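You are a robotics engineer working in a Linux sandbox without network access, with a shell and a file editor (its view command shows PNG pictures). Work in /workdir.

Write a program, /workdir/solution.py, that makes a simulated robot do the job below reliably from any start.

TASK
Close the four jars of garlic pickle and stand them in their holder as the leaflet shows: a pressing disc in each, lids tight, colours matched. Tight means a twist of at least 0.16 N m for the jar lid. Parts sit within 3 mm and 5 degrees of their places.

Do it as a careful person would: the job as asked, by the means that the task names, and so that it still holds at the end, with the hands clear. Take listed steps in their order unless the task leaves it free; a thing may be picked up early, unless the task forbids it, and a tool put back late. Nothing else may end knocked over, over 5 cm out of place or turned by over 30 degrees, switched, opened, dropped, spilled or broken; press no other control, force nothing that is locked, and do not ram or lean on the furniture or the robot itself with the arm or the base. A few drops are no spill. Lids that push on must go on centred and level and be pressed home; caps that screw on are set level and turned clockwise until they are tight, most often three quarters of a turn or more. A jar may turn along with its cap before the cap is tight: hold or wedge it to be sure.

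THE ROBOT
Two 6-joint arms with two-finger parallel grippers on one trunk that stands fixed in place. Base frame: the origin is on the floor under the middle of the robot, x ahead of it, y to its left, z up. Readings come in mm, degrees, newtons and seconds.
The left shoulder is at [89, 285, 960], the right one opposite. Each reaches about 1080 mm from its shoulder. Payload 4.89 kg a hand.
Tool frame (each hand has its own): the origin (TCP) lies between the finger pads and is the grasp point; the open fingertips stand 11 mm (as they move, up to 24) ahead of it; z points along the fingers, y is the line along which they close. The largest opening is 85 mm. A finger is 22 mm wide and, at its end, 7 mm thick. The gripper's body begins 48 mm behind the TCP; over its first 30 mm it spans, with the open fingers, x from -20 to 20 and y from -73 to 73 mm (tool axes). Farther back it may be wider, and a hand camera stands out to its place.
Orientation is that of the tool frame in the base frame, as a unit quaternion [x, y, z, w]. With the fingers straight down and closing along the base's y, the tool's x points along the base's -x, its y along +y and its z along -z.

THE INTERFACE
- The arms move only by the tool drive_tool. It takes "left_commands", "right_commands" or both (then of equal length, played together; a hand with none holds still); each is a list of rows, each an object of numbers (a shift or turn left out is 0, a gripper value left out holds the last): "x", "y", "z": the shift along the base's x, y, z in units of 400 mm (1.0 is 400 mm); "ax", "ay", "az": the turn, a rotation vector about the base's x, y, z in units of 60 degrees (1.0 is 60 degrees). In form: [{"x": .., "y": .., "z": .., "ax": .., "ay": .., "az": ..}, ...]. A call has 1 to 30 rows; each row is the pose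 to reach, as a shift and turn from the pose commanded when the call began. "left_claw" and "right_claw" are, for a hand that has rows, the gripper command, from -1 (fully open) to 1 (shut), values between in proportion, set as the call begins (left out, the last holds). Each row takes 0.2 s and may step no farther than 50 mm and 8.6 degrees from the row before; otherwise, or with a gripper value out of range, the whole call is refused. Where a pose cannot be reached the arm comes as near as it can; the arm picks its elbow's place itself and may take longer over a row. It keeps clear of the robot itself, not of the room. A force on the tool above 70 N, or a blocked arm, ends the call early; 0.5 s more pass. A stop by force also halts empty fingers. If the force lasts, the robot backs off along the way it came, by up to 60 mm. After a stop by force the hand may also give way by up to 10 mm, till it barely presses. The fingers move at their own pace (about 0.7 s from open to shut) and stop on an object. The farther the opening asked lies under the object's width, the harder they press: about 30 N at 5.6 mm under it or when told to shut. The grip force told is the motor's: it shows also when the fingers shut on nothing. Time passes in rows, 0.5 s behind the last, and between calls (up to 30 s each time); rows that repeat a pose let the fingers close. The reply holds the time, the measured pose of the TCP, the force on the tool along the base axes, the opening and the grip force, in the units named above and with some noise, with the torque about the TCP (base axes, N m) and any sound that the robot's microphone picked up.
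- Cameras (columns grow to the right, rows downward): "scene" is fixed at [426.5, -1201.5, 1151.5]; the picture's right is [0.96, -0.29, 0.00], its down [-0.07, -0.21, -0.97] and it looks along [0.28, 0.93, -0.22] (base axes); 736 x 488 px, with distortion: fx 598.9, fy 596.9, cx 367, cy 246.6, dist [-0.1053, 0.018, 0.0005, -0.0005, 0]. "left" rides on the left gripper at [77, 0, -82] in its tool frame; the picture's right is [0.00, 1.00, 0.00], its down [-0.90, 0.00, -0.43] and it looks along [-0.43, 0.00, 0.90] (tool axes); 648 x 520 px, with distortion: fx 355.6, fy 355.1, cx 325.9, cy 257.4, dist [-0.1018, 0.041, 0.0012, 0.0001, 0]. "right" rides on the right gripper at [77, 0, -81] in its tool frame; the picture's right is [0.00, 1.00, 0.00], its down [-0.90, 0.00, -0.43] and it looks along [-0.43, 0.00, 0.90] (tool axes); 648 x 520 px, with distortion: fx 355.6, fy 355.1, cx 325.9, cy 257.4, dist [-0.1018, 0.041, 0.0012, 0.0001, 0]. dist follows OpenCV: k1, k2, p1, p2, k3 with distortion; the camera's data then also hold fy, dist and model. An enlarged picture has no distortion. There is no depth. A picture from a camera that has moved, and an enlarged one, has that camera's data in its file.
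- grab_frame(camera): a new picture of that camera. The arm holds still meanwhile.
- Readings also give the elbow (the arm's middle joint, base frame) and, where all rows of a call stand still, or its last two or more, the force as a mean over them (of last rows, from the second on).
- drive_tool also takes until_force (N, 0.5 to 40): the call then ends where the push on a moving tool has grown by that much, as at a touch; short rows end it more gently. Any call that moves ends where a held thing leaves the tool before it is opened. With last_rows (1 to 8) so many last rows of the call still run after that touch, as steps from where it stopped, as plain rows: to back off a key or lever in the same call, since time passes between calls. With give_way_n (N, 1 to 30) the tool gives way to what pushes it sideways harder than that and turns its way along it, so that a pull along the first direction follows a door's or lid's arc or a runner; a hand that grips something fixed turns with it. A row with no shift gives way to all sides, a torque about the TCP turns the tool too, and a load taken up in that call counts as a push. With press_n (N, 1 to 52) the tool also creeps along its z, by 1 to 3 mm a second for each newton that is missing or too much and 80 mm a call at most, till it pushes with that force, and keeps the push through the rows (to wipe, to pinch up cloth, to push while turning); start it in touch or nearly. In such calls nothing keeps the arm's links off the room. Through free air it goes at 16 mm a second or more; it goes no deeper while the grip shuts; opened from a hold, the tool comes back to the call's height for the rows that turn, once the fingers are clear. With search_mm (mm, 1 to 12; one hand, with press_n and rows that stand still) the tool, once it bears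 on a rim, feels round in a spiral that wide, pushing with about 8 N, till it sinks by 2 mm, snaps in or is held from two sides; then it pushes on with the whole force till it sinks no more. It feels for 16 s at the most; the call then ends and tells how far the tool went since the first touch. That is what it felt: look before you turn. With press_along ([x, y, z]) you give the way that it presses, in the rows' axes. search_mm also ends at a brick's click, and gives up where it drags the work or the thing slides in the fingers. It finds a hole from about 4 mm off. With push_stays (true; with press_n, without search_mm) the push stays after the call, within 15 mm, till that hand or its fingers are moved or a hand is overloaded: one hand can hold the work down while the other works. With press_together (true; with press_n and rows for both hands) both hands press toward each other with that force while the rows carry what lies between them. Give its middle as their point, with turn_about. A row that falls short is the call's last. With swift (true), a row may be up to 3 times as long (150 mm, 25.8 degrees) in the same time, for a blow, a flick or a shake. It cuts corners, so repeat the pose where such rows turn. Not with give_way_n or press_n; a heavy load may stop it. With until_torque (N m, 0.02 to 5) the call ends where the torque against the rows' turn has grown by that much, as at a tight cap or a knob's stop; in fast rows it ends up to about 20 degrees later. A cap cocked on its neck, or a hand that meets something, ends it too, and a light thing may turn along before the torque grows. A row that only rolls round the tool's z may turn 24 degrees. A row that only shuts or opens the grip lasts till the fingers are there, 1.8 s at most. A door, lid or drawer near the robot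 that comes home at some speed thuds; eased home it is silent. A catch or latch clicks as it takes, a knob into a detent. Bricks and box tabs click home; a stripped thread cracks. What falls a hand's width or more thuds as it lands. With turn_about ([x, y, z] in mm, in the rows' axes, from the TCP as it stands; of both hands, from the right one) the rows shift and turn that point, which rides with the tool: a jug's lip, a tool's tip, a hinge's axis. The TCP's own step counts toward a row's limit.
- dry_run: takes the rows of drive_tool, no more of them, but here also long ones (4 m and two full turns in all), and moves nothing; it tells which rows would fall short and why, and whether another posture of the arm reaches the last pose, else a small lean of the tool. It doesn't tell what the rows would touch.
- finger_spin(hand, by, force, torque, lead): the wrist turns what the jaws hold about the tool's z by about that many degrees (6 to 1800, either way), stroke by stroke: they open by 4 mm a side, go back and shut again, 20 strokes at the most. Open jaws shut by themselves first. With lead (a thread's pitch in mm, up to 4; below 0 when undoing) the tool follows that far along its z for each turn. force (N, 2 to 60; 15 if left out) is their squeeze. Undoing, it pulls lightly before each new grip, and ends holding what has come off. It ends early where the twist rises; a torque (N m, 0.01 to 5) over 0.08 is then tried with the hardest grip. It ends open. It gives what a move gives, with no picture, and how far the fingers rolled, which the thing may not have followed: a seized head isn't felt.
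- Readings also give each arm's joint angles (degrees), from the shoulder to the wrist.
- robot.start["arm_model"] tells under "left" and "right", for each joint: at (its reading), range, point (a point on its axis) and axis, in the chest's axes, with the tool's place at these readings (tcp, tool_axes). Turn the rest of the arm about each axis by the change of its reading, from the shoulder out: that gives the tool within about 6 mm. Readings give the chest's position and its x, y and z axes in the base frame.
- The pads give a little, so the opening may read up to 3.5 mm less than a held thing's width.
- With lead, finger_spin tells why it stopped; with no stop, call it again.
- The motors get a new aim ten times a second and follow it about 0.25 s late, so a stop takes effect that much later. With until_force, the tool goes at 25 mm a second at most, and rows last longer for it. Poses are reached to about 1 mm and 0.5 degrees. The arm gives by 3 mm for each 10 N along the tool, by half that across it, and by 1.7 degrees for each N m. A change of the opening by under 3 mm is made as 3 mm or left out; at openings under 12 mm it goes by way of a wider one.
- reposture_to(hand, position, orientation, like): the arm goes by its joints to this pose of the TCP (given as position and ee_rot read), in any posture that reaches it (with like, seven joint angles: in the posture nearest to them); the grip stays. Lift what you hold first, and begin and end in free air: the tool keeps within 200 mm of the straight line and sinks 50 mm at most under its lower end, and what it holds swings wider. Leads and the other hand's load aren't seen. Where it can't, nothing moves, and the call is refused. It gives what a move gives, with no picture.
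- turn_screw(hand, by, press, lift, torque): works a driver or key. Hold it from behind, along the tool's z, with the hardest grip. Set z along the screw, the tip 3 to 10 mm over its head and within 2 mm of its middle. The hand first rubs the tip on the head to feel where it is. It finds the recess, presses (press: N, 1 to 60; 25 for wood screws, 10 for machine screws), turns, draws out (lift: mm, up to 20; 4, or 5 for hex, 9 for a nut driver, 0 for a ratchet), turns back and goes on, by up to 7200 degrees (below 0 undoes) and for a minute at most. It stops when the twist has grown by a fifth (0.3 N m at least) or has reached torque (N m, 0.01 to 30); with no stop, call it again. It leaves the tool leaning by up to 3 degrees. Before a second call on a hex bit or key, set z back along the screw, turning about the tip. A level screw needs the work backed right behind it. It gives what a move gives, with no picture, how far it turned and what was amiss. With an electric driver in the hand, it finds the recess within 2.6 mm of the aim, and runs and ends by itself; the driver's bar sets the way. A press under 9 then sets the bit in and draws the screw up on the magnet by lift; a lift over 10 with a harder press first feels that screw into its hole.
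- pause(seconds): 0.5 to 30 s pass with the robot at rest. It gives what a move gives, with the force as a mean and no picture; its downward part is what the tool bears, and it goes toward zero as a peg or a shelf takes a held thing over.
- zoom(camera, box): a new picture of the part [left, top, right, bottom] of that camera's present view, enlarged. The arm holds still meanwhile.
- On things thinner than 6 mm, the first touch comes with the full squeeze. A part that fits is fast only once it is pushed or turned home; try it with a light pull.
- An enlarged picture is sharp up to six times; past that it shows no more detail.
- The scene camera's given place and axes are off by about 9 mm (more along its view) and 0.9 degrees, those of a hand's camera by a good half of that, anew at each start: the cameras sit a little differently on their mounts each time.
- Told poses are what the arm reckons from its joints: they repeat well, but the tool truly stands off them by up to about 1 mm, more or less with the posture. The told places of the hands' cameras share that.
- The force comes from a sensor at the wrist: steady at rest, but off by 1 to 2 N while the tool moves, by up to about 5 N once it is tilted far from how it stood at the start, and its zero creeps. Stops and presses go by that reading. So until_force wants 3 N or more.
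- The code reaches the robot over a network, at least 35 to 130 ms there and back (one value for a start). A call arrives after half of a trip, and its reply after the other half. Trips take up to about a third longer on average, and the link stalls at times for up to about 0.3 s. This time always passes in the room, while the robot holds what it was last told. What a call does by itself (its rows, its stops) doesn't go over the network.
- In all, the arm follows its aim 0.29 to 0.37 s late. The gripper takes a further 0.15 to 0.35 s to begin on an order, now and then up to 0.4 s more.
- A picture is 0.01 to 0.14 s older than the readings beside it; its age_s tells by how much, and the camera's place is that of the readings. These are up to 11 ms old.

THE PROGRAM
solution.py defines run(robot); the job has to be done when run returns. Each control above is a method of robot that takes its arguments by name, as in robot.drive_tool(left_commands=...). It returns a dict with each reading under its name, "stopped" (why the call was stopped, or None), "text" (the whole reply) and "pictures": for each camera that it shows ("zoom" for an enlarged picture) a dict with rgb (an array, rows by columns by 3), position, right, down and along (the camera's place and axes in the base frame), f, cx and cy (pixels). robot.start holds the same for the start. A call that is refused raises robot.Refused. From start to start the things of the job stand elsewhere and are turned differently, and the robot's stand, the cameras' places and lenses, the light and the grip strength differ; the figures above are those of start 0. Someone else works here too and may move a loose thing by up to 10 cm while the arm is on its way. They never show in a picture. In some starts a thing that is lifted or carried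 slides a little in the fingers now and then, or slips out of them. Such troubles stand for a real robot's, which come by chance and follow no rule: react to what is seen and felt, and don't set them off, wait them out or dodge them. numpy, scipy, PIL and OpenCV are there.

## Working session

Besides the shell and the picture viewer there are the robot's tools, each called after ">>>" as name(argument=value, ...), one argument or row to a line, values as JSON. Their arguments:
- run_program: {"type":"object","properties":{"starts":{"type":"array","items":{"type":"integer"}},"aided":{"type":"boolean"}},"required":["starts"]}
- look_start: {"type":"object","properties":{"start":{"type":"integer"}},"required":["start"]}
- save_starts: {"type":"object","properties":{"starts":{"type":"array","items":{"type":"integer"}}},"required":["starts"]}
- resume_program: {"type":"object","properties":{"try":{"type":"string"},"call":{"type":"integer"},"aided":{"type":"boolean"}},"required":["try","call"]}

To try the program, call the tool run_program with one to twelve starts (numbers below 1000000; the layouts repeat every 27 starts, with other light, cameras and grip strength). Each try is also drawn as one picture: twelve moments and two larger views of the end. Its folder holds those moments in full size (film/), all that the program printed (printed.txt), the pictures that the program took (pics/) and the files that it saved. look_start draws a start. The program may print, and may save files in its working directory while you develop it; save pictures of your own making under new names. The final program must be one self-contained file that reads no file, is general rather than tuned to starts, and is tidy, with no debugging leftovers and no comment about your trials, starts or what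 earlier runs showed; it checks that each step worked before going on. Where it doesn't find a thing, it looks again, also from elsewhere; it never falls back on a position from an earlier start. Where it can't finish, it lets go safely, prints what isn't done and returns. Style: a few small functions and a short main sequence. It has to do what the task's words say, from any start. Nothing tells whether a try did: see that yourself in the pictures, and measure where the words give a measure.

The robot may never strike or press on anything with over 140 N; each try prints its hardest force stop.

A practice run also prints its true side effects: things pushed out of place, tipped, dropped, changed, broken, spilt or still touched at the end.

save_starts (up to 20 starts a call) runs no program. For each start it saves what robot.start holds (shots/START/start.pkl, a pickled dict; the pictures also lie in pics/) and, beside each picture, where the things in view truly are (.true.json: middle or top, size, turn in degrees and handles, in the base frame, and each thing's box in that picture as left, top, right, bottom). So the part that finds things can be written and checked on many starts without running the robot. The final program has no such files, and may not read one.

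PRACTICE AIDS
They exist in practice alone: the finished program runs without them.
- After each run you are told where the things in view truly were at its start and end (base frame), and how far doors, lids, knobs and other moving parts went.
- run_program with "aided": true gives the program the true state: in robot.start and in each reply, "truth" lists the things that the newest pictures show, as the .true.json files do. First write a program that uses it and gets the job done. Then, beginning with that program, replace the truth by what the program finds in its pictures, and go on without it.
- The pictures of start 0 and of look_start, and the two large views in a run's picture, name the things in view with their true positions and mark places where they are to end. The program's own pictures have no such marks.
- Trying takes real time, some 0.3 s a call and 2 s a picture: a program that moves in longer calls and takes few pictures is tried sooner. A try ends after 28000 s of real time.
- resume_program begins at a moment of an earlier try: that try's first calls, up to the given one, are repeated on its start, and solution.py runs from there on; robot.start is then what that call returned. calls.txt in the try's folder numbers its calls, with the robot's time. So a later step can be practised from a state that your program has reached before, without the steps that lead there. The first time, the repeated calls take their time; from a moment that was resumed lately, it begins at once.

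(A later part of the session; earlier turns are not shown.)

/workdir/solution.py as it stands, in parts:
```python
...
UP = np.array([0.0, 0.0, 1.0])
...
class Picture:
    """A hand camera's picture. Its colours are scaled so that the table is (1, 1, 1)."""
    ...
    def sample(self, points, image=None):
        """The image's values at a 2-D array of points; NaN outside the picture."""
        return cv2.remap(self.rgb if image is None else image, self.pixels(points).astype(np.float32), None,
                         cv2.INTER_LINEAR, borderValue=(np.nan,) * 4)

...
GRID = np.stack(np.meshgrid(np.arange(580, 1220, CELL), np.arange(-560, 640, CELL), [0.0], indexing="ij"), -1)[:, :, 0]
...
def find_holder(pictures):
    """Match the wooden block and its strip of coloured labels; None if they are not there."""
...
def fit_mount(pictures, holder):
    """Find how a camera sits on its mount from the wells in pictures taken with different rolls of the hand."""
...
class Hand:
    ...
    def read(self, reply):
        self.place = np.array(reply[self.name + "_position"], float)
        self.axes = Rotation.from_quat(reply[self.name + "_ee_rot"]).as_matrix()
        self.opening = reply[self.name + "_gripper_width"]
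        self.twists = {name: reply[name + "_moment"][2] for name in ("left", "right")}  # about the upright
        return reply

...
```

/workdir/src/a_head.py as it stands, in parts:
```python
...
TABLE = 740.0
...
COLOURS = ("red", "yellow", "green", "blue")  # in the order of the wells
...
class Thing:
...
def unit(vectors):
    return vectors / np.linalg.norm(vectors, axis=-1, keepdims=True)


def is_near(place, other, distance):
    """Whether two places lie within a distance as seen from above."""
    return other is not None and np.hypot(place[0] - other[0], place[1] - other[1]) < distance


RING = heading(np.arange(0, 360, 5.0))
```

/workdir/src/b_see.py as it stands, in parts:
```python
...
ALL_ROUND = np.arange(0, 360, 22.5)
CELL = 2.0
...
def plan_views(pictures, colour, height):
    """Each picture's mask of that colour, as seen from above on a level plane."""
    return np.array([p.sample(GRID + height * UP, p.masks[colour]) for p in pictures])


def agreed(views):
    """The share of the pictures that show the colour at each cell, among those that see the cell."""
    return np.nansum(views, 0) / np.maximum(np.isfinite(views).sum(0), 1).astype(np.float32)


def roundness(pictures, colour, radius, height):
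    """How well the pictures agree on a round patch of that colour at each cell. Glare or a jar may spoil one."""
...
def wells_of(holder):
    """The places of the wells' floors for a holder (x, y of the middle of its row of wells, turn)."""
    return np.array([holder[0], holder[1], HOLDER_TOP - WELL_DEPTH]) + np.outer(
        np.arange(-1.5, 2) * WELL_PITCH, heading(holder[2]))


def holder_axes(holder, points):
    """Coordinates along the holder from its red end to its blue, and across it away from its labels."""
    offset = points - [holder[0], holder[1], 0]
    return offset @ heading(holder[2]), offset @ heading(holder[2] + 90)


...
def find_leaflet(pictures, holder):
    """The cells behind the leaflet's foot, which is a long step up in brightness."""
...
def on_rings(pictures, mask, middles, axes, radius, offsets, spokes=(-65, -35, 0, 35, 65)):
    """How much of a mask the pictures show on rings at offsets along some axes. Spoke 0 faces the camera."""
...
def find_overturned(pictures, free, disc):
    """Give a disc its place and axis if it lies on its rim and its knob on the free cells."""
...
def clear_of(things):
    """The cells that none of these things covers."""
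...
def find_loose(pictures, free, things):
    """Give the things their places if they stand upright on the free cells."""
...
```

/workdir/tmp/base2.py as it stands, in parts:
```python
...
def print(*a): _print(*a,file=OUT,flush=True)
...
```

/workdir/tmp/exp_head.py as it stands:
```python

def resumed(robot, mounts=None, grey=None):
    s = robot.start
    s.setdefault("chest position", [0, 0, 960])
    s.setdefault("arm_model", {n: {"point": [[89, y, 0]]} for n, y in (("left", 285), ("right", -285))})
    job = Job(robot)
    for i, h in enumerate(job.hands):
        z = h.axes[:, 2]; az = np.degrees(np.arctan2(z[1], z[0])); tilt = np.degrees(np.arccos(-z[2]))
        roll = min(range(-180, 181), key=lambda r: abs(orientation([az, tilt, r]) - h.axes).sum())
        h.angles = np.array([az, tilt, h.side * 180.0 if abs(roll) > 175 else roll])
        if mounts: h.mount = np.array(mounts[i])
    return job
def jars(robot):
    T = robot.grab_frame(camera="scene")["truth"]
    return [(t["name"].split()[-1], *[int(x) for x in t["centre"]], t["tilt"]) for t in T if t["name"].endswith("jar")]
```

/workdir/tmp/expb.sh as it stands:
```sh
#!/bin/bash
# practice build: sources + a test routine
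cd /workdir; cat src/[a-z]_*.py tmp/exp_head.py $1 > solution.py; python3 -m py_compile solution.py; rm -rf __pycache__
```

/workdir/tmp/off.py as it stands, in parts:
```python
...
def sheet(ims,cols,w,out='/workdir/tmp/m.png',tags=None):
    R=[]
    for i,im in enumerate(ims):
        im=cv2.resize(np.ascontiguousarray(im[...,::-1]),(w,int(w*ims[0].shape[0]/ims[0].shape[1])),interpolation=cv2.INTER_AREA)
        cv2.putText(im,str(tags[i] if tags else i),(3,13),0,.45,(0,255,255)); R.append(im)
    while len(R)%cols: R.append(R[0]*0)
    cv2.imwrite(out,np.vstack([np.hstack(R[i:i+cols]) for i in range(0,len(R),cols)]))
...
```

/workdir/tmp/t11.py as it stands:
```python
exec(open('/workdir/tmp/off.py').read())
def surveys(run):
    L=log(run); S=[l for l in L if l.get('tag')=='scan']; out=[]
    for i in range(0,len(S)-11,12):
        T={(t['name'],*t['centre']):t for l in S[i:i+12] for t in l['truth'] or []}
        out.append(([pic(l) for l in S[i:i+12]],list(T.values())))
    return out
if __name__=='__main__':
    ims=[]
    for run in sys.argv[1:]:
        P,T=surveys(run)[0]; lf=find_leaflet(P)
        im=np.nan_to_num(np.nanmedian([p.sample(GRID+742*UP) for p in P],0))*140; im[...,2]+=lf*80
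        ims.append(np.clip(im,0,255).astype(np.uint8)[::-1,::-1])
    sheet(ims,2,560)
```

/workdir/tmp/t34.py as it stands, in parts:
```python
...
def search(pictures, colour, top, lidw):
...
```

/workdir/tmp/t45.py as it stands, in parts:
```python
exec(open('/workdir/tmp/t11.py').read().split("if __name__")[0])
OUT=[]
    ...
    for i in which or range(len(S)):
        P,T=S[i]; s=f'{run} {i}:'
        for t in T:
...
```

View /workdir/tmp/m.png

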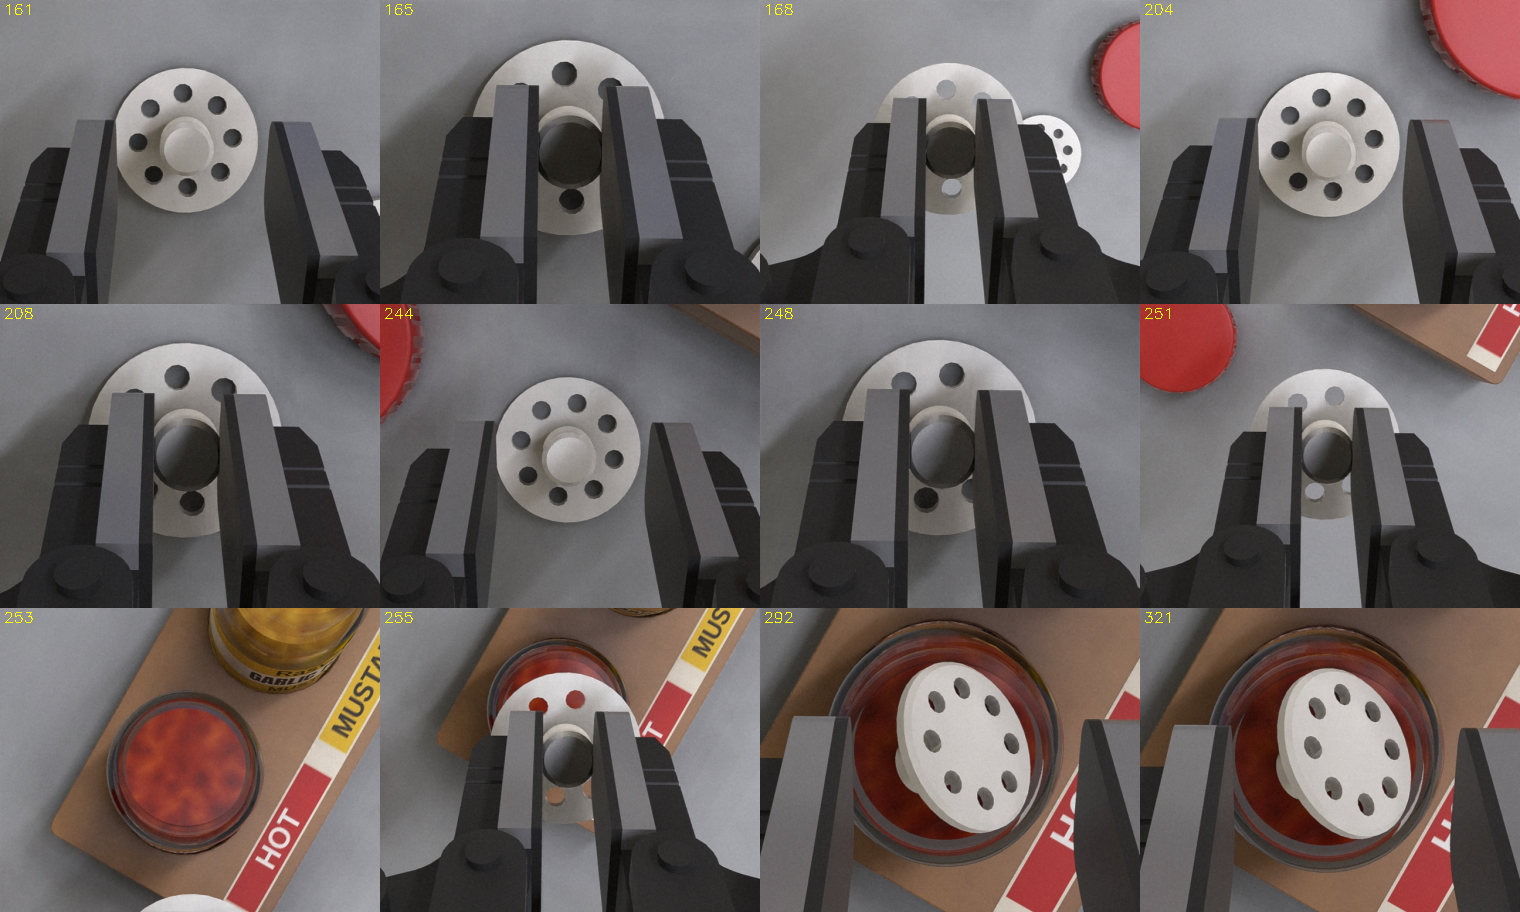

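```bash
cd /workdir; cat > tmp/e_look.py <<'E'

def _run(robot):
    s = robot.start
    print({k: s[k] for k in ("left_position", "left_gripper_width", "left_ft_force", "stopped") if k in s})
    print([(t["name"].split()[-1], t["centre"], t["tilt"]) for t in robot.grab_frame(camera="left")["truth"] if t["name"].endswith("disc")])
    print([(t["name"].split()[-1], t["centre"], t["tilt"]) for t in robot.grab_frame(camera="scene")["truth"] if t["name"].endswith("disc")])
E
tmp/expb.sh tmp/e_look.py
```

```text
(no output)
```

>>> resume_program(
  try="035_start204",
  call=223,
  aided=true,
)

```text
start 204: the program ran to its end; ended at 328 s after 2 calls; force stops 0; side effects: none; picture: runs/036_start204/film.png
truly, at the start (base frame, mm): wooden jar holder middle [874.0, 60.0, 752.0], turned -75.0 degrees; pickle jar middle [789.0, -148.0, 779.0], turned -125.0 degrees; pressing disc middle [858.0, -368.0, 749.0], turned -72.0 degrees; pickle jar middle [837.0, 351.0, 779.0], turned -97.0 degrees; pressing disc middle [915.0, 336.0, 749.0], turned -83.0 degrees; pickle jar middle [742.0, 133.0, 779.0], turned -85.0 degrees; pressing disc middle [965.0, -329.0, 749.0], turned -106.0 degrees; pickle jar middle [756.0, -254.0, 779.0], turned -80.0 degrees; pressing disc middle [972.0, 347.0, 749.0], turned -87.0 degrees; jar lid middle [906.0, 276.0, 747.0], turned -91.0 degrees; jar lid middle [893.0, -228.0, 747.0], turned -95.0 degrees; jar lid middle [901.0, -144.0, 747.0], turned -89.0 degrees; jar lid middle [1006.0, 275.0, 747.0], turned -70.0 degrees
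truly, at the end (base frame, mm): wooden jar holder middle [874.0, 60.0, 752.0], turned -75.0 degrees; pickle jar middle [855.0, 167.0, 785.0], turned -125.0 degrees; pressing disc middle [858.0, -368.0, 749.0], turned -72.0 degrees; pickle jar middle [873.0, 97.0, 785.0], turned -105.0 degrees; pickle jar middle [891.0, 27.0, 785.0], turned -93.0 degrees; pressing disc middle [965.0, -329.0, 749.0], turned -106.0 degrees; pickle jar middle [910.0, -42.0, 785.0], turned -64.0 degrees; pressing disc middle [854.0, 169.0, 816.0], turned 41.0 degrees; jar lid middle [906.0, 276.0, 747.0], turned -91.0 degrees; jar lid middle [893.0, -228.0, 747.0], turned -95.0 degrees; jar lid middle [901.0, -144.0, 747.0], turned -89.0 degrees; jar lid middle [1006.0, 275.0, 747.0], turned -70.0 degrees; leaflet middle [1130.0, -10.0, 873.0], turned -89.0 degrees
{'left_position': [848.9, 173.3, 860.6], 'left_gripper_width': 0.0, 'left_ft_force': [0.2, 0.8, 0.8], 'stopped': 'stopped in row 6 (left hand): the held thing left the tool; the commanded pose is now the measured one'}
[('disc', [858.0, -368.0, 749.0], 0), ('disc', [697.0, 188.0, 749.0], 0), ('disc', [965.0, -329.0, 749.0], 0), ('disc', [854.0, 169.0, 816.0], 130)]
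[('disc', [858.0, -368.0, 749.0], 0), ('disc', [697.0, 188.0, 749.0], 0), ('disc', [965.0, -329.0, 749.0], 0), ('disc', [854.0, 169.0, 816.0], 130)]
```

>>> resume_program(
  try="035_start204",
  call=224,
  aided=true,
)

```text
start 204: the program ran to its end; ended at 331 s after 2 calls; force stops 0; side effects: pickle disc blue is still touched; picture: runs/037_start204/film.png
truly, at the start (base frame, mm): wooden jar holder middle [874.0, 60.0, 752.0], turned -75.0 degrees; pickle jar middle [789.0, -148.0, 779.0], turned -125.0 degrees; pressing disc middle [858.0, -368.0, 749.0], turned -72.0 degrees; pickle jar middle [837.0, 351.0, 779.0], turned -97.0 degrees; pressing disc middle [915.0, 336.0, 749.0], turned -83.0 degrees; pickle jar middle [742.0, 133.0, 779.0], turned -85.0 degrees; pressing disc middle [965.0, -329.0, 749.0], turned -106.0 degrees; pickle jar middle [756.0, -254.0, 779.0], turned -80.0 degrees; pressing disc middle [972.0, 347.0, 749.0], turned -87.0 degrees; jar lid middle [906.0, 276.0, 747.0], turned -91.0 degrees; jar lid middle [893.0, -228.0, 747.0], turned -95.0 degrees; jar lid middle [901.0, -144.0, 747.0], turned -89.0 degrees; jar lid middle [1006.0, 275.0, 747.0], turned -70.0 degrees
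truly, at the end (base frame, mm): wooden jar holder middle [874.0, 60.0, 752.0], turned -75.0 degrees; pickle jar middle [855.0, 167.0, 785.0], turned -125.0 degrees; pressing disc middle [858.0, -368.0, 749.0], turned -72.0 degrees; pickle jar middle [873.0, 97.0, 785.0], turned -105.0 degrees; pickle jar middle [891.0, 27.0, 785.0], turned -93.0 degrees; pressing disc middle [965.0, -329.0, 749.0], turned -106.0 degrees; pickle jar middle [910.0, -42.0, 785.0], turned -64.0 degrees; pressing disc middle [855.0, 169.0, 816.0], turned 43.0 degrees; jar lid middle [906.0, 276.0, 747.0], turned -91.0 degrees; jar lid middle [893.0, -228.0, 747.0], turned -95.0 degrees; jar lid middle [901.0, -144.0, 747.0], turned -89.0 degrees; jar lid middle [1006.0, 275.0, 747.0], turned -70.0 degrees; leaflet middle [1130.0, -10.0, 873.0], turned -89.0 degrees
{'left_position': [848.9, 173.8, 857.3], 'left_gripper_width': 0.0, 'left_ft_force': [-0.4, 2.0, 9.3], 'stopped': None}
[('disc', [858.0, -368.0, 749.0], 0), ('disc', [965.0, -329.0, 749.0], 0), ('disc', [855.0, 169.0, 816.0], 131)]
[('disc', [858.0, -368.0, 749.0], 0), ('disc', [965.0, -329.0, 749.0], 0), ('disc', [855.0, 169.0, 816.0], 131)]
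```

```bash
cd /workdir; cp tmp/final_035.py solution.py; cat runs/035_start205/pics/003_left.json | cut -c1-700; echo; cat > tmp/raw.py <<'E'
# offline access to the pictures of a final-build run
exec(open('/workdir/tmp/off.py').read())
import json,os
def dbg(*a): pass
def load(f):
    d=json.load(open(f[:-4]+'.json')); d['rgb']=cv2.imread(f)[...,::-1].copy(); return d
def raw(run):
    F=sorted(glob.glob(f'/workdir/runs/{run}/pics/*.png'),key=lambda f:int(os.path.basename(f).split('_')[0]))
    F=[f for f in F if not os.path.basename(f).startswith('000')]
    cal={}; scans={}
    for h in ('left','right'):
        W=[f for f in F if f.endswith(h+'.png')]; D=[load(f) for f in W[:4]]
        grey=np.median(D[0]['rgb'][:300].reshape(-1,3),0); P=[Picture(d,np.zeros(6),grey) for d in D]
        m,holder=fit_mount(P[1:],find_holder(P[:1])); cal[h]=(m,grey); scans[h]=W[4:]
    def survey(i): return [Picture(load(f),*cal[h]) for h in cal for f in scans[h][6*i:6*i+6]]
    return cal,holder,survey,[[int(os.path.basename(f).split('_')[0]) for f in scans[h][::6]] for h in cal],F
E
cat > tmp/t46.py <<'E'
exec(open('/workdir/tmp/raw.py').read())
cal,holder,survey,idx,F=raw('035_start205'); print(cal,holder,idx)
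ims=[]
for i in (0,1,2,3,4):
    P=survey(i); im=np.nan_to_num(np.nanmedian([p.sample(GRID+750*UP) for p in P],0))*140
    ims.append(np.clip(im,0,255).astype(np.uint8)[::-1,::-1])
sheet(ims,2,750)
print([os.path.basename(f)[:-4] for f in F if 'zoom' in f][:75])
E
python3 tmp/t46.py 2>&1 | grep -v Warn
```

```text
{"position": [624.0, 144.3, 1108.2], "right": [-0.0008, 1.0, 0.0049], "down": [0.7591, -0.0026, 0.6511], "along": [0.6511, 0.0042, -0.759], "f": 355.6, "cx": 325.9, "cy": 257.4, "fy": 355.1, "dist": [-0.1018, 0.041, 0.0012, 0.0001, 0], "model": "radial", "age_s": 0.022}

  P=survey(i); im=np.nan_to_num(np.nanmedian([p.sample(GRID+750*UP) for p in P],0))*140
{'left': (array([-2.3 , -1.65,  7.44, -0.81,  0.04,  0.19]), array([139., 127., 122.])), 'right': (array([-2.05,  3.46,  0.24, -0.07,  0.17,  0.23]), array([133., 125., 121.]))} [ 868.29   49.21 -100.38] [[16, 228, 256, 284, 339, 677, 722, 753, 791, 836], [45, 242, 270, 298, 353, 690, 736, 766, 804, 849]]
['063_zoom', '068_zoom', '071_zoom', '074_zoom', '076_zoom', '083_zoom', '087_zoom', '092_zoom', '095_zoom', '098_zoom', '100_zoom', '105_zoom', '109_zoom', '113_zoom', '118_zoom', '121_zoom', '123_zoom', '125_zoom', '130_zoom', '135_zoom', '140_zoom', '144_zoom', '148_zoom', '150_zoom', '152_zoom', '159_zoom', '164_zoom', '168_zoom', '171_zoom', '173_zoom', '176_zoom', '182_zoom', '186_zoom', '190_zoom', '193_zoom', '196_zoom', '198_zoom', '204_zoom', '209_zoom', '213_zoom', '216_zoom', '219_zoom', '221_zoom', '311_zoom', '314_zoom', '318_zoom', '321_zoom', '323_zoom', '325_zoom', '332_zoom', '336_zoom', '368_zoom', '372_zoom', '375_zoom', '377_zoom', '379_zoom', '386_zoom', '390_zoom', '394_zoom', '397_zoom', '399_zoom', '401_zoom', '408_zoom', '411_zoom', '415_zoom', '418_zoom', '420_zoom', '422_zoom',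 '429_zoom', '433_zoom', '437_zoom', '440_zoom', '442_zoom', '444_zoom', '451_zoom']
```

View /workdir/tmp/m.png

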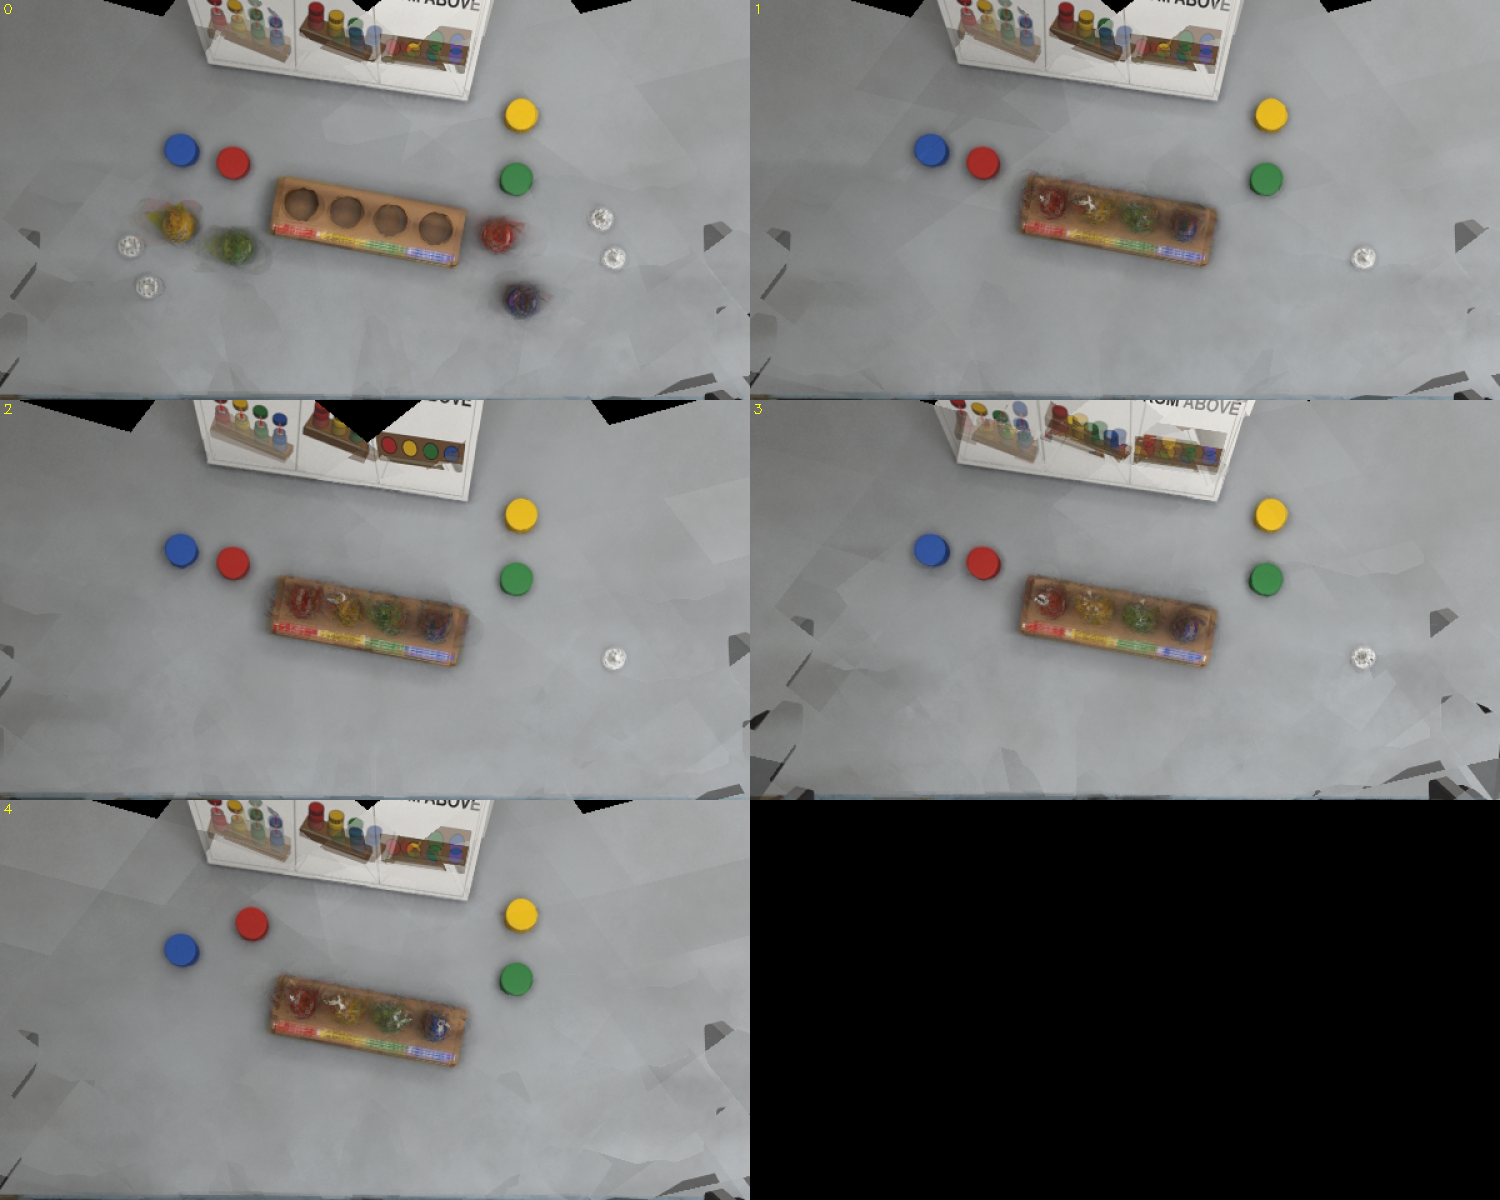

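```bash
cd /workdir; cat > tmp/t47.py <<'E'
exec(open('/workdir/tmp/raw.py').read())
def dbg(*a): print(*a)
for run,S in (('035_start205',(1,2,3)),('035_start204',(3,4,5,6))):
  cal,holder,survey,idx,F=raw(run)
  for i in S:
    P=survey(i); lf=find_leaflet(P,holder)
    along, across = holder_axes(holder, GRID)
    table = cv2.dilate(np.uint8(lf), np.ones((15, 15))) == 0
    free = table & ((abs(along) > 160) | (abs(across + 8) > 56))
    things=[Thing('disc',c) for c in COLOURS]+[Thing('lid',c) for c in COLOURS]
    d=dbg; dbg=lambda *a:None; find_loose(P,free,things); dbg=d
    t=Thing('disc','x'); print(run,i,end=' '); find_overturned(P,free&clear_of(things),t)
    if t.place is not None:
        k=tuple(np.round((t.place[:2]-GRID[0,0,:2])/CELL).astype(int)); V=plan_views(P,'white',TABLE+15)[:,k[0],k[1]]; print('   views',V, 'leaflet cols',np.flatnonzero(lf[-1])[[0,-1]]*CELL-560)
E
python3 tmp/t47.py 2>&1 | grep -v Warn
```

```text
035_start205 1   overturned? 0.44 [1122.2  293.2  754.5] [-31.  69. -64.]
   views [nan  1.  1.  1. nan nan nan nan nan nan nan nan] leaflet cols [-118.  226.]
035_start205 2   overturned? 0.46 [1122.4  295.   754.5] [-28.  69. -64.]
   views [nan  1.  1.  1. nan nan nan nan nan nan nan nan] leaflet cols [-110.  246.]
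035_start205 3   overturned? 0.25 [1013.8  105.2  754.5] [ 21. -55. -64.]
035_start204 3   overturned? 0.26 [1167.6  178.   754.5] [-17. -12. -64.]
035_start204 4   overturned? 0.31 [1188.6  217.   754.5] [  3. -24. -64.]
035_start204 5   overturned? 0.29 [1184.   216.4  754.5] [ -9.   1. -64.]
035_start204 6   overturned? 0.27 [1042.2   43.2  754.5] [-22. -53. -64.]
```

```bash
cd /workdir; cat > tmp/t48.py <<'E'
exec(open('/workdir/tmp/t11.py').read().split("if __name__")[0])
exec(open('/workdir/tmp/raw.py').read())
import warnings; warnings.simplefilter('ignore')
def study(tag,P,T,holder):
    lf=find_leaflet(P,holder); along, across = holder_axes(holder, GRID)
    table = cv2.dilate(np.uint8(lf), np.ones((15, 15))) == 0
    free = table & ((abs(along) > 160) | (abs(across + 8) > 56))
    over=[t for t in T if t['name'].endswith('disc') and t['tilt']>60]
    things=[Thing('disc',c) for c in COLOURS]+[Thing('lid',c) for c in COLOURS]+[Thing('jar',c) for c in COLOURS]
    find_loose(P,free,things)
    things=[t for t in things if not(t.place is not None and any(is_near(t.place,o['centre'],10) for o in over))]
    free&=clear_of(things)
    wv=agreed(plan_views(P, "white", TABLE + 20)); white = cv2.dilate(wv, np.ones((15, 15)))
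    cells = GRID.reshape(-1, 3)[np.argsort(-roundness(P, "edges", 21, 12) * white * free, None)[:300]]
    plates = (cells + (TABLE + 14.5) * UP).repeat(36, 0); axes = np.tile(unit(RING[::2] - 0.84 * UP), (len(cells), 1))
    rings = ((1, "edges", 17.5, 0), (-1, "edges", 26, 0), (1, "light", 16, 0), (-1, "light", 21, 0),(0.3, "edges", 6, 15), (-0.3, "edges", 6, -18))
    sc = sum(w * on_rings(P, m, plates, axes, r, [o], ALL_ROUND) for w, m, r, o in rings); k=sc.argmax()
    ex=[on_rings(P,m,plates[k],UP[None],r,[0],ALL_ROUND)[0] for m,r in (('white',8),('white',35),('white',50),('edges',35),('edges',50))]
    real=any(is_near(plates[k],o['centre'],15) for o in over)
    W=wells_of(holder)+70*UP
    jars=on_rings(P,'white',W,np.tile(UP,(4,1)),10,[0],ALL_ROUND)
    has=[int(any(t['name'].endswith('disc') and is_near(w,t['centre'],10) for t in T)) for w in W]
    print(tag,'REAL' if real else 'miss' if over else '    ',f'{sc[k]:.2f}',plates[k,:2].astype(int),np.array(ex),'| jars',jars,has,flush=True)
if sys.argv[1]=='a':
  for run,S in (('035_start205',(1,2,3)),('035_start204',(1,3,4,5,6))):
    cal,holder,survey,idx,F=raw(run)
    for i in S: study(f'{run} {i}',survey(i),[],holder)
  runs=['034_start123']+[os.path.basename(r) for r in sorted(glob.glob('/workdir/runs/026*')+glob.glob('/workdir/runs/02[79]*')+glob.glob('/workdir/runs/030*'))]
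else: runs=[os.path.basename(r) for r in sorted(glob.glob('/workdir/runs/032*'))]
for run in runs:
    try: S=surveys(run)
    except Exception as e: print(run,e); continue
    for i,(P,T) in list(enumerate(S))[:4]:
        if i==0 and run[:3] in('026',): continue
        h=find_holder(P)
        if h is not None: study(f'{run} {i}',P,T,h)
E
(OMP_NUM_THREADS=1 timeout 560 python3 tmp/t48.py a > tmp/o48a.txt 2>&1 &) ; OMP_NUM_THREADS=1 timeout 560 python3 tmp/t48.py b > tmp/o48b.txt 2>&1; sleep 5; cat tmp/o48a.txt tmp/o48b.txt | sed 's/_start/_/; s/  */ /g'
```

```text
035_205 1 0.44 [1120 290] [0.86 0.25 0.08 0.34 0.3 ] | jars [0.91 1. 1. 0. ] [0, 0, 0, 0]
035_205 2 0.46 [1120 292] [0.78 0.18 0.06 0.29 0.23] | jars [0.99 1. 1. 0. ] [0, 0, 0, 0]
035_205 3 0.25 [1102 286] [0. 0.29 0.15 0.28 0.31] | jars [1. 1. 0.96 0. ] [0, 0, 0, 0]
035_204 1 0.32 [1192 216] [0.26 0.02 0.04 0.23 0.24] | jars [0.06 0. 0. 0. ] [0, 0, 0, 0]
035_204 3 0.26 [1184 230] [0.15 0.04 0.08 0.28 0.27] | jars [0.76 0.03 0. 0. ] [0, 0, 0, 0]
035_204 4 0.31 [1190 220] [0.33 0.05 0.05 0.21 0.21] | jars [0.74 0. 0. 0. ] [0, 0, 0, 0]
035_204 5 0.29 [1188 220] [0.27 0.04 0.04 0.21 0.21] | jars [0.72 0. 0. 0. ] [0, 0, 0, 0]
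035_204 6 0.27 [1128 210] [0.26 0.12 0.03 0.31 0.31] | jars [0.64 0. 0. 0. ] [0, 0, 0, 0]
034_123 0 REAL 0.75 [920 334] [0.94 0. 0. 0.28 0.26] | jars [1. 0. 0. 0.] [1, 0, 0, 0]
034_123 1 REAL 0.74 [918 334] [0.96 0. 0. 0.31 0.27] | jars [1. 0. 0. 0.] [1, 0, 0, 0]
034_123 2 REAL 0.65 [682 24] [0.69 0. 0. 0.23 0.2 ] | jars [0.95 0. 0. 0. ] [1, 0, 0, 0]
034_123 3 0.33 [1178 230] [0.28 0.04 0.06 0.21 0.2 ] | jars [0.94 0. 0. 0. ] [1, 0, 0, 0]
026_10 1 0.36 [1140 -180] [0. 0.16 0.12 0.21 0.15] | jars [0.05 0.01 0. 0. ] [0, 0, 0, 0]
026_10 2 0.38 [1142 -184] [0.02 0.14 0.12 0.19 0.16] | jars [0.06 0.01 0. 0. ] [0, 0, 0, 0]
026_10 3 0.38 [1140 -176] [0.04 0.19 0.12 0.23 0.16] | jars [0. 0. 1. 1.] [0, 1, 1, 1]
026_108 1 REAL 0.48 [ 886 -236] [0.34 0. 0. 0.36 0.31] | jars [0.99 0.95 0. 0. ] [1, 1, 0, 0]
026_108 2 REAL 0.48 [ 888 -236] [0.28 0. 0. 0.36 0.31] | jars [0.99 0.95 1. 0. ] [1, 1, 1, 0]
026_108 3 REAL 0.49 [ 886 -236] [0.37 0. 0. 0.36 0.31] | jars [0.98 0.96 0.94 0. ] [1, 1, 1, 0]
026_113 1 0.37 [1168 262] [0.33 0.04 0.06 0.22 0.22] | jars [0.95 0.08 0.09 0.16] [1, 0, 0, 0]
026_113 2 REAL 0.58 [790 408] [0.26 0. 0. 0.2 0.15] | jars [0.95 0.08 0.1 0.16] [1, 0, 0, 0]
026_113 3 REAL 0.57 [790 408] [0.28 0. 0. 0.2 0.14] | jars [0.95 1. 1. 0.16] [1, 1, 1, 0]
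026_23 1 0.28 [814 192] [0.04 0.01 0.03 0.38 0.39] | jars [0.87 0.97 1. 0. ] [1, 1, 1, 0]
032_112 0 0.43 [1076 248] [0.87 0.12 0.08 0.39 0.34] | jars [0. 0. 0. 0.] [0, 0, 0, 0]
032_112 1 0.42 [1072 244] [0.75 0.12 0.09 0.39 0.33] | jars [0. 0. 0. 0.] [0, 0, 0, 0]
032_115 0 0.26 [1140 -194] [0.01 0.19 0.19 0.31 0.26] | jars [0. 0. 0. 0.] [0, 0, 0, 0]
032_116 0 0.23 [948 368] [0.2 0.08 0. 0.26 0.25] | jars [0. 0. 0. 0.01] [0, 0, 0, 0]
032_119 0 0.27 [1094 316] [0. 0.33 0.18 0.28 0.33] | jars [0. 0. 0. 0.] [0, 0, 0, 0]
032_120 0 0.36 [1046 -182] [0.1 0.25 0.21 0.31 0.29] | jars [0. 0. 0. 0.] [0, 0, 0, 0]
032_120 1 0.36 [1042 -184] [0. 0.21 0.24 0.27 0.27] | jars [0. 0. 0. 0.06] [0, 0, 0, 0]
032_121 0 0.31 [1150 136] [0.19 0.23 0.12 0.31 0.31] | jars [0. 0. 0. 0.] [0, 0, 0, 0]
032_122 0 0.35 [1138 -148] [0.58 0.14 0.15 0.35 0.25] | jars [0. 0. 0. 0.] [0, 0, 0, 0]
032_123 0 0.29 [1192 216] [0.22 0.05 0.04 0.18 0.17] | jars [0. 0. 0. 0.] [0, 0, 0, 0]
032_123 1 REAL 0.82 [920 334] [0.95 0. 0. 0.31 0.26] | jars [1. 0. 0. 0.] [1, 0, 0, 0]
032_123 2 REAL 0.82 [918 334] [0.96 0. 0. 0.3 0.26] | jars [0.96 0. 0. 0. ] [1, 0, 0, 0]
032_123 3 REAL 0.76 [920 336] [0.97 0. 0. 0.28 0.25] | jars [1. 0. 0. 0.] [1, 0, 0, 0]
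032_124 0 0.29 [1142 -128] [0.41 0.12 0.11 0.31 0.3 ] | jars [0. 0. 0. 0.] [0, 0, 0, 0]
032_125 0 0.29 [894 452] [0.29 0.08 0. 0.28 0.16] | jars [0. 0. 0. 0.] [0, 0, 0, 0]
032_125 1 0.30 [986 336] [0.06 0.23 0.2 0.34 0.29] | jars [0. 0. 0. 0.] [0, 0, 0, 0]
032_125 2 0.31 [890 472] [0.24 0.11 0. 0.26 0.13] | jars [0. 0. 0. 0.] [0, 0, 0, 0]
032_125 3 0.27 [ 900 -354] [0.26 0.11 0. 0.34 0.24] | jars [0. 0. 0. 0.] [0, 0, 0, 0]
032_126 0 0.33 [1110 -208] [0. 0.33 0.31 0.24 0.21] | jars [0. 0. 0. 0.] [0, 0, 0, 0]
032_127 0 0.32 [1088 318] [0.03 0.28 0.19 0.24 0.26] | jars [0. 0. 0. 0.] [0, 0, 0, 0]
```

```bash
cd /workdir; python3 - <<'E'
import glob,re
for f in sorted(glob.glob('runs/0[123][0-9]_*/out.txt')):
    if f[5:8] not in ('018','023','026','032'): continue
    L=open(f).read().split('\n'); step=''; prev=''
    for i,l in enumerate(L):
        if ' == ' in l: step=l.split('==')[1]
        if ('left the tool' in l and ' ! ' in l) or ('SETBACK' in l and 'between the fingers' in l and 'left the tool' not in L[i-1]):
            tr=next((x for x in L[i:i+6] if ' truth ' in x),'')
            odd=re.findall(r"\('(?:jar|lid|disc)', \d+, -?\d+, \d+, -?\d+, (?:[3-9]|\d\d+)\)",tr)
            print(f[5:-8],step,'| after',re.sub(r' +',' ',prev)[:52],'|',odd)
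        if re.search(r' (look|held)#| down ',l): prev=l
E
```

```text
018_start0  stand_jar green | after 146 held#32 c93 green jar [775. 136.7 740. ] moved [ | ["('jar', 629, 387, 766, -48, 90)"]
018_start3  add_lid yellow | after 369 held#66 c230 yellow lid [1052. -138.8 740. ] mov | []
023_start10  add_lid blue | after 405 held#78 c273 blue lid [1027.6 352.4 740. ] moved | []
023_start10  stand_jar yellow | after 816 held#116 c524 yellow closed jar [670.9 28.9 740. | ["('jar', 620, -36, 766, -36, 90)", "('lid', 598, -65, 766, -36, 90)"]
023_start11  stand_jar red | after 86 held#21 c53 red jar [ 763.7 -170.2 740. ] moved [ | ["('jar', 831, -207, 766, 58, 90)"]
023_start12  tighten red | after 450 held#83 c292 red capped jar [920.7 155. 746. ] m | []
023_start14  stand_jar red | after 663 held#93 c389 red closed jar [668.6 29.8 740. ] m | ["('jar', 857, 171, 777, 160, 70)", "('disc', 885, 169, 785, -143, 70)", "('lid', 891, 169, 789, -153, 70)"]
023_start2  add_disc red | after 240 held#46 c141 red disc [904. 468.8 740. ] moved [ | []
023_start2  tighten blue | after 1133 held#138 c656 blue capped jar [846.9 -52.7 746. | []
023_start21  add_disc green | after 361 held#71 c217 green disc [ 765.7 -306.4 740. ] mo | []
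023_start5  add_disc blue | after 296 held#58 c194 blue disc [ 933.2 -343.8 740. ] mov | []
026_start10  stand_jar green | after 147 held#33 c94 green jar [741.1 259.9 740. ] moved  | ["('jar', 713, 192, 766, 153, 90)"]
026_start10  stand_jar blue | after 1387 held#193 c879 blue closed jar [671.5 28.1 740.  | ["('disc', 766, -22, 764, -117, 92)", "('jar', 739, -7, 766, -118, 90)", "('lid', 771, -24, 766, -118, 90)"]
026_start108  add_disc green | after 286 held#57 c177 green disc [ 862.2 -267.1 740. ] mo | ["('disc', 883, -241, 750, 39, 130)"]
026_start113  add_disc yellow | after 248 held#51 c156 yellow disc [773.4 396.9 740. ] mov | []
026_start113  add_disc yellow | after 298 held#65 c195 yellow disc [774.2 397.1 740. ] mov | ["('disc', 786, 405, 750, -20, 130)"]
026_start25  tighten yellow | after 624 held#108 c409 yellow capped jar [865.5 92.7 746. | ["('jar', 863, 82, 792, -95, 19)", "('disc', 859, 72, 819, -91, 19)", "('lid', 859, 70, 830, -78, 19)"]
032_start120  add_disc red | after 214 held#46 c138 red disc [852.5 470.3 740. ] moved  | []
032_start123  add_disc yellow | after 256 held#52 c158 yellow disc [914.2 335.2 740. ] mov | ["('disc', 924, 334, 750, -116, 130)"]
032_start125  stand blue | after 190 held#40 c117 blue jar [ 777.9 -220.7 740. ] move | ["('jar', 826, -260, 766, -130, 90)"]
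032_start125  add_disc yellow | after 480 held#90 c288 yellow disc [719.3 341. 740. ] move | []
```

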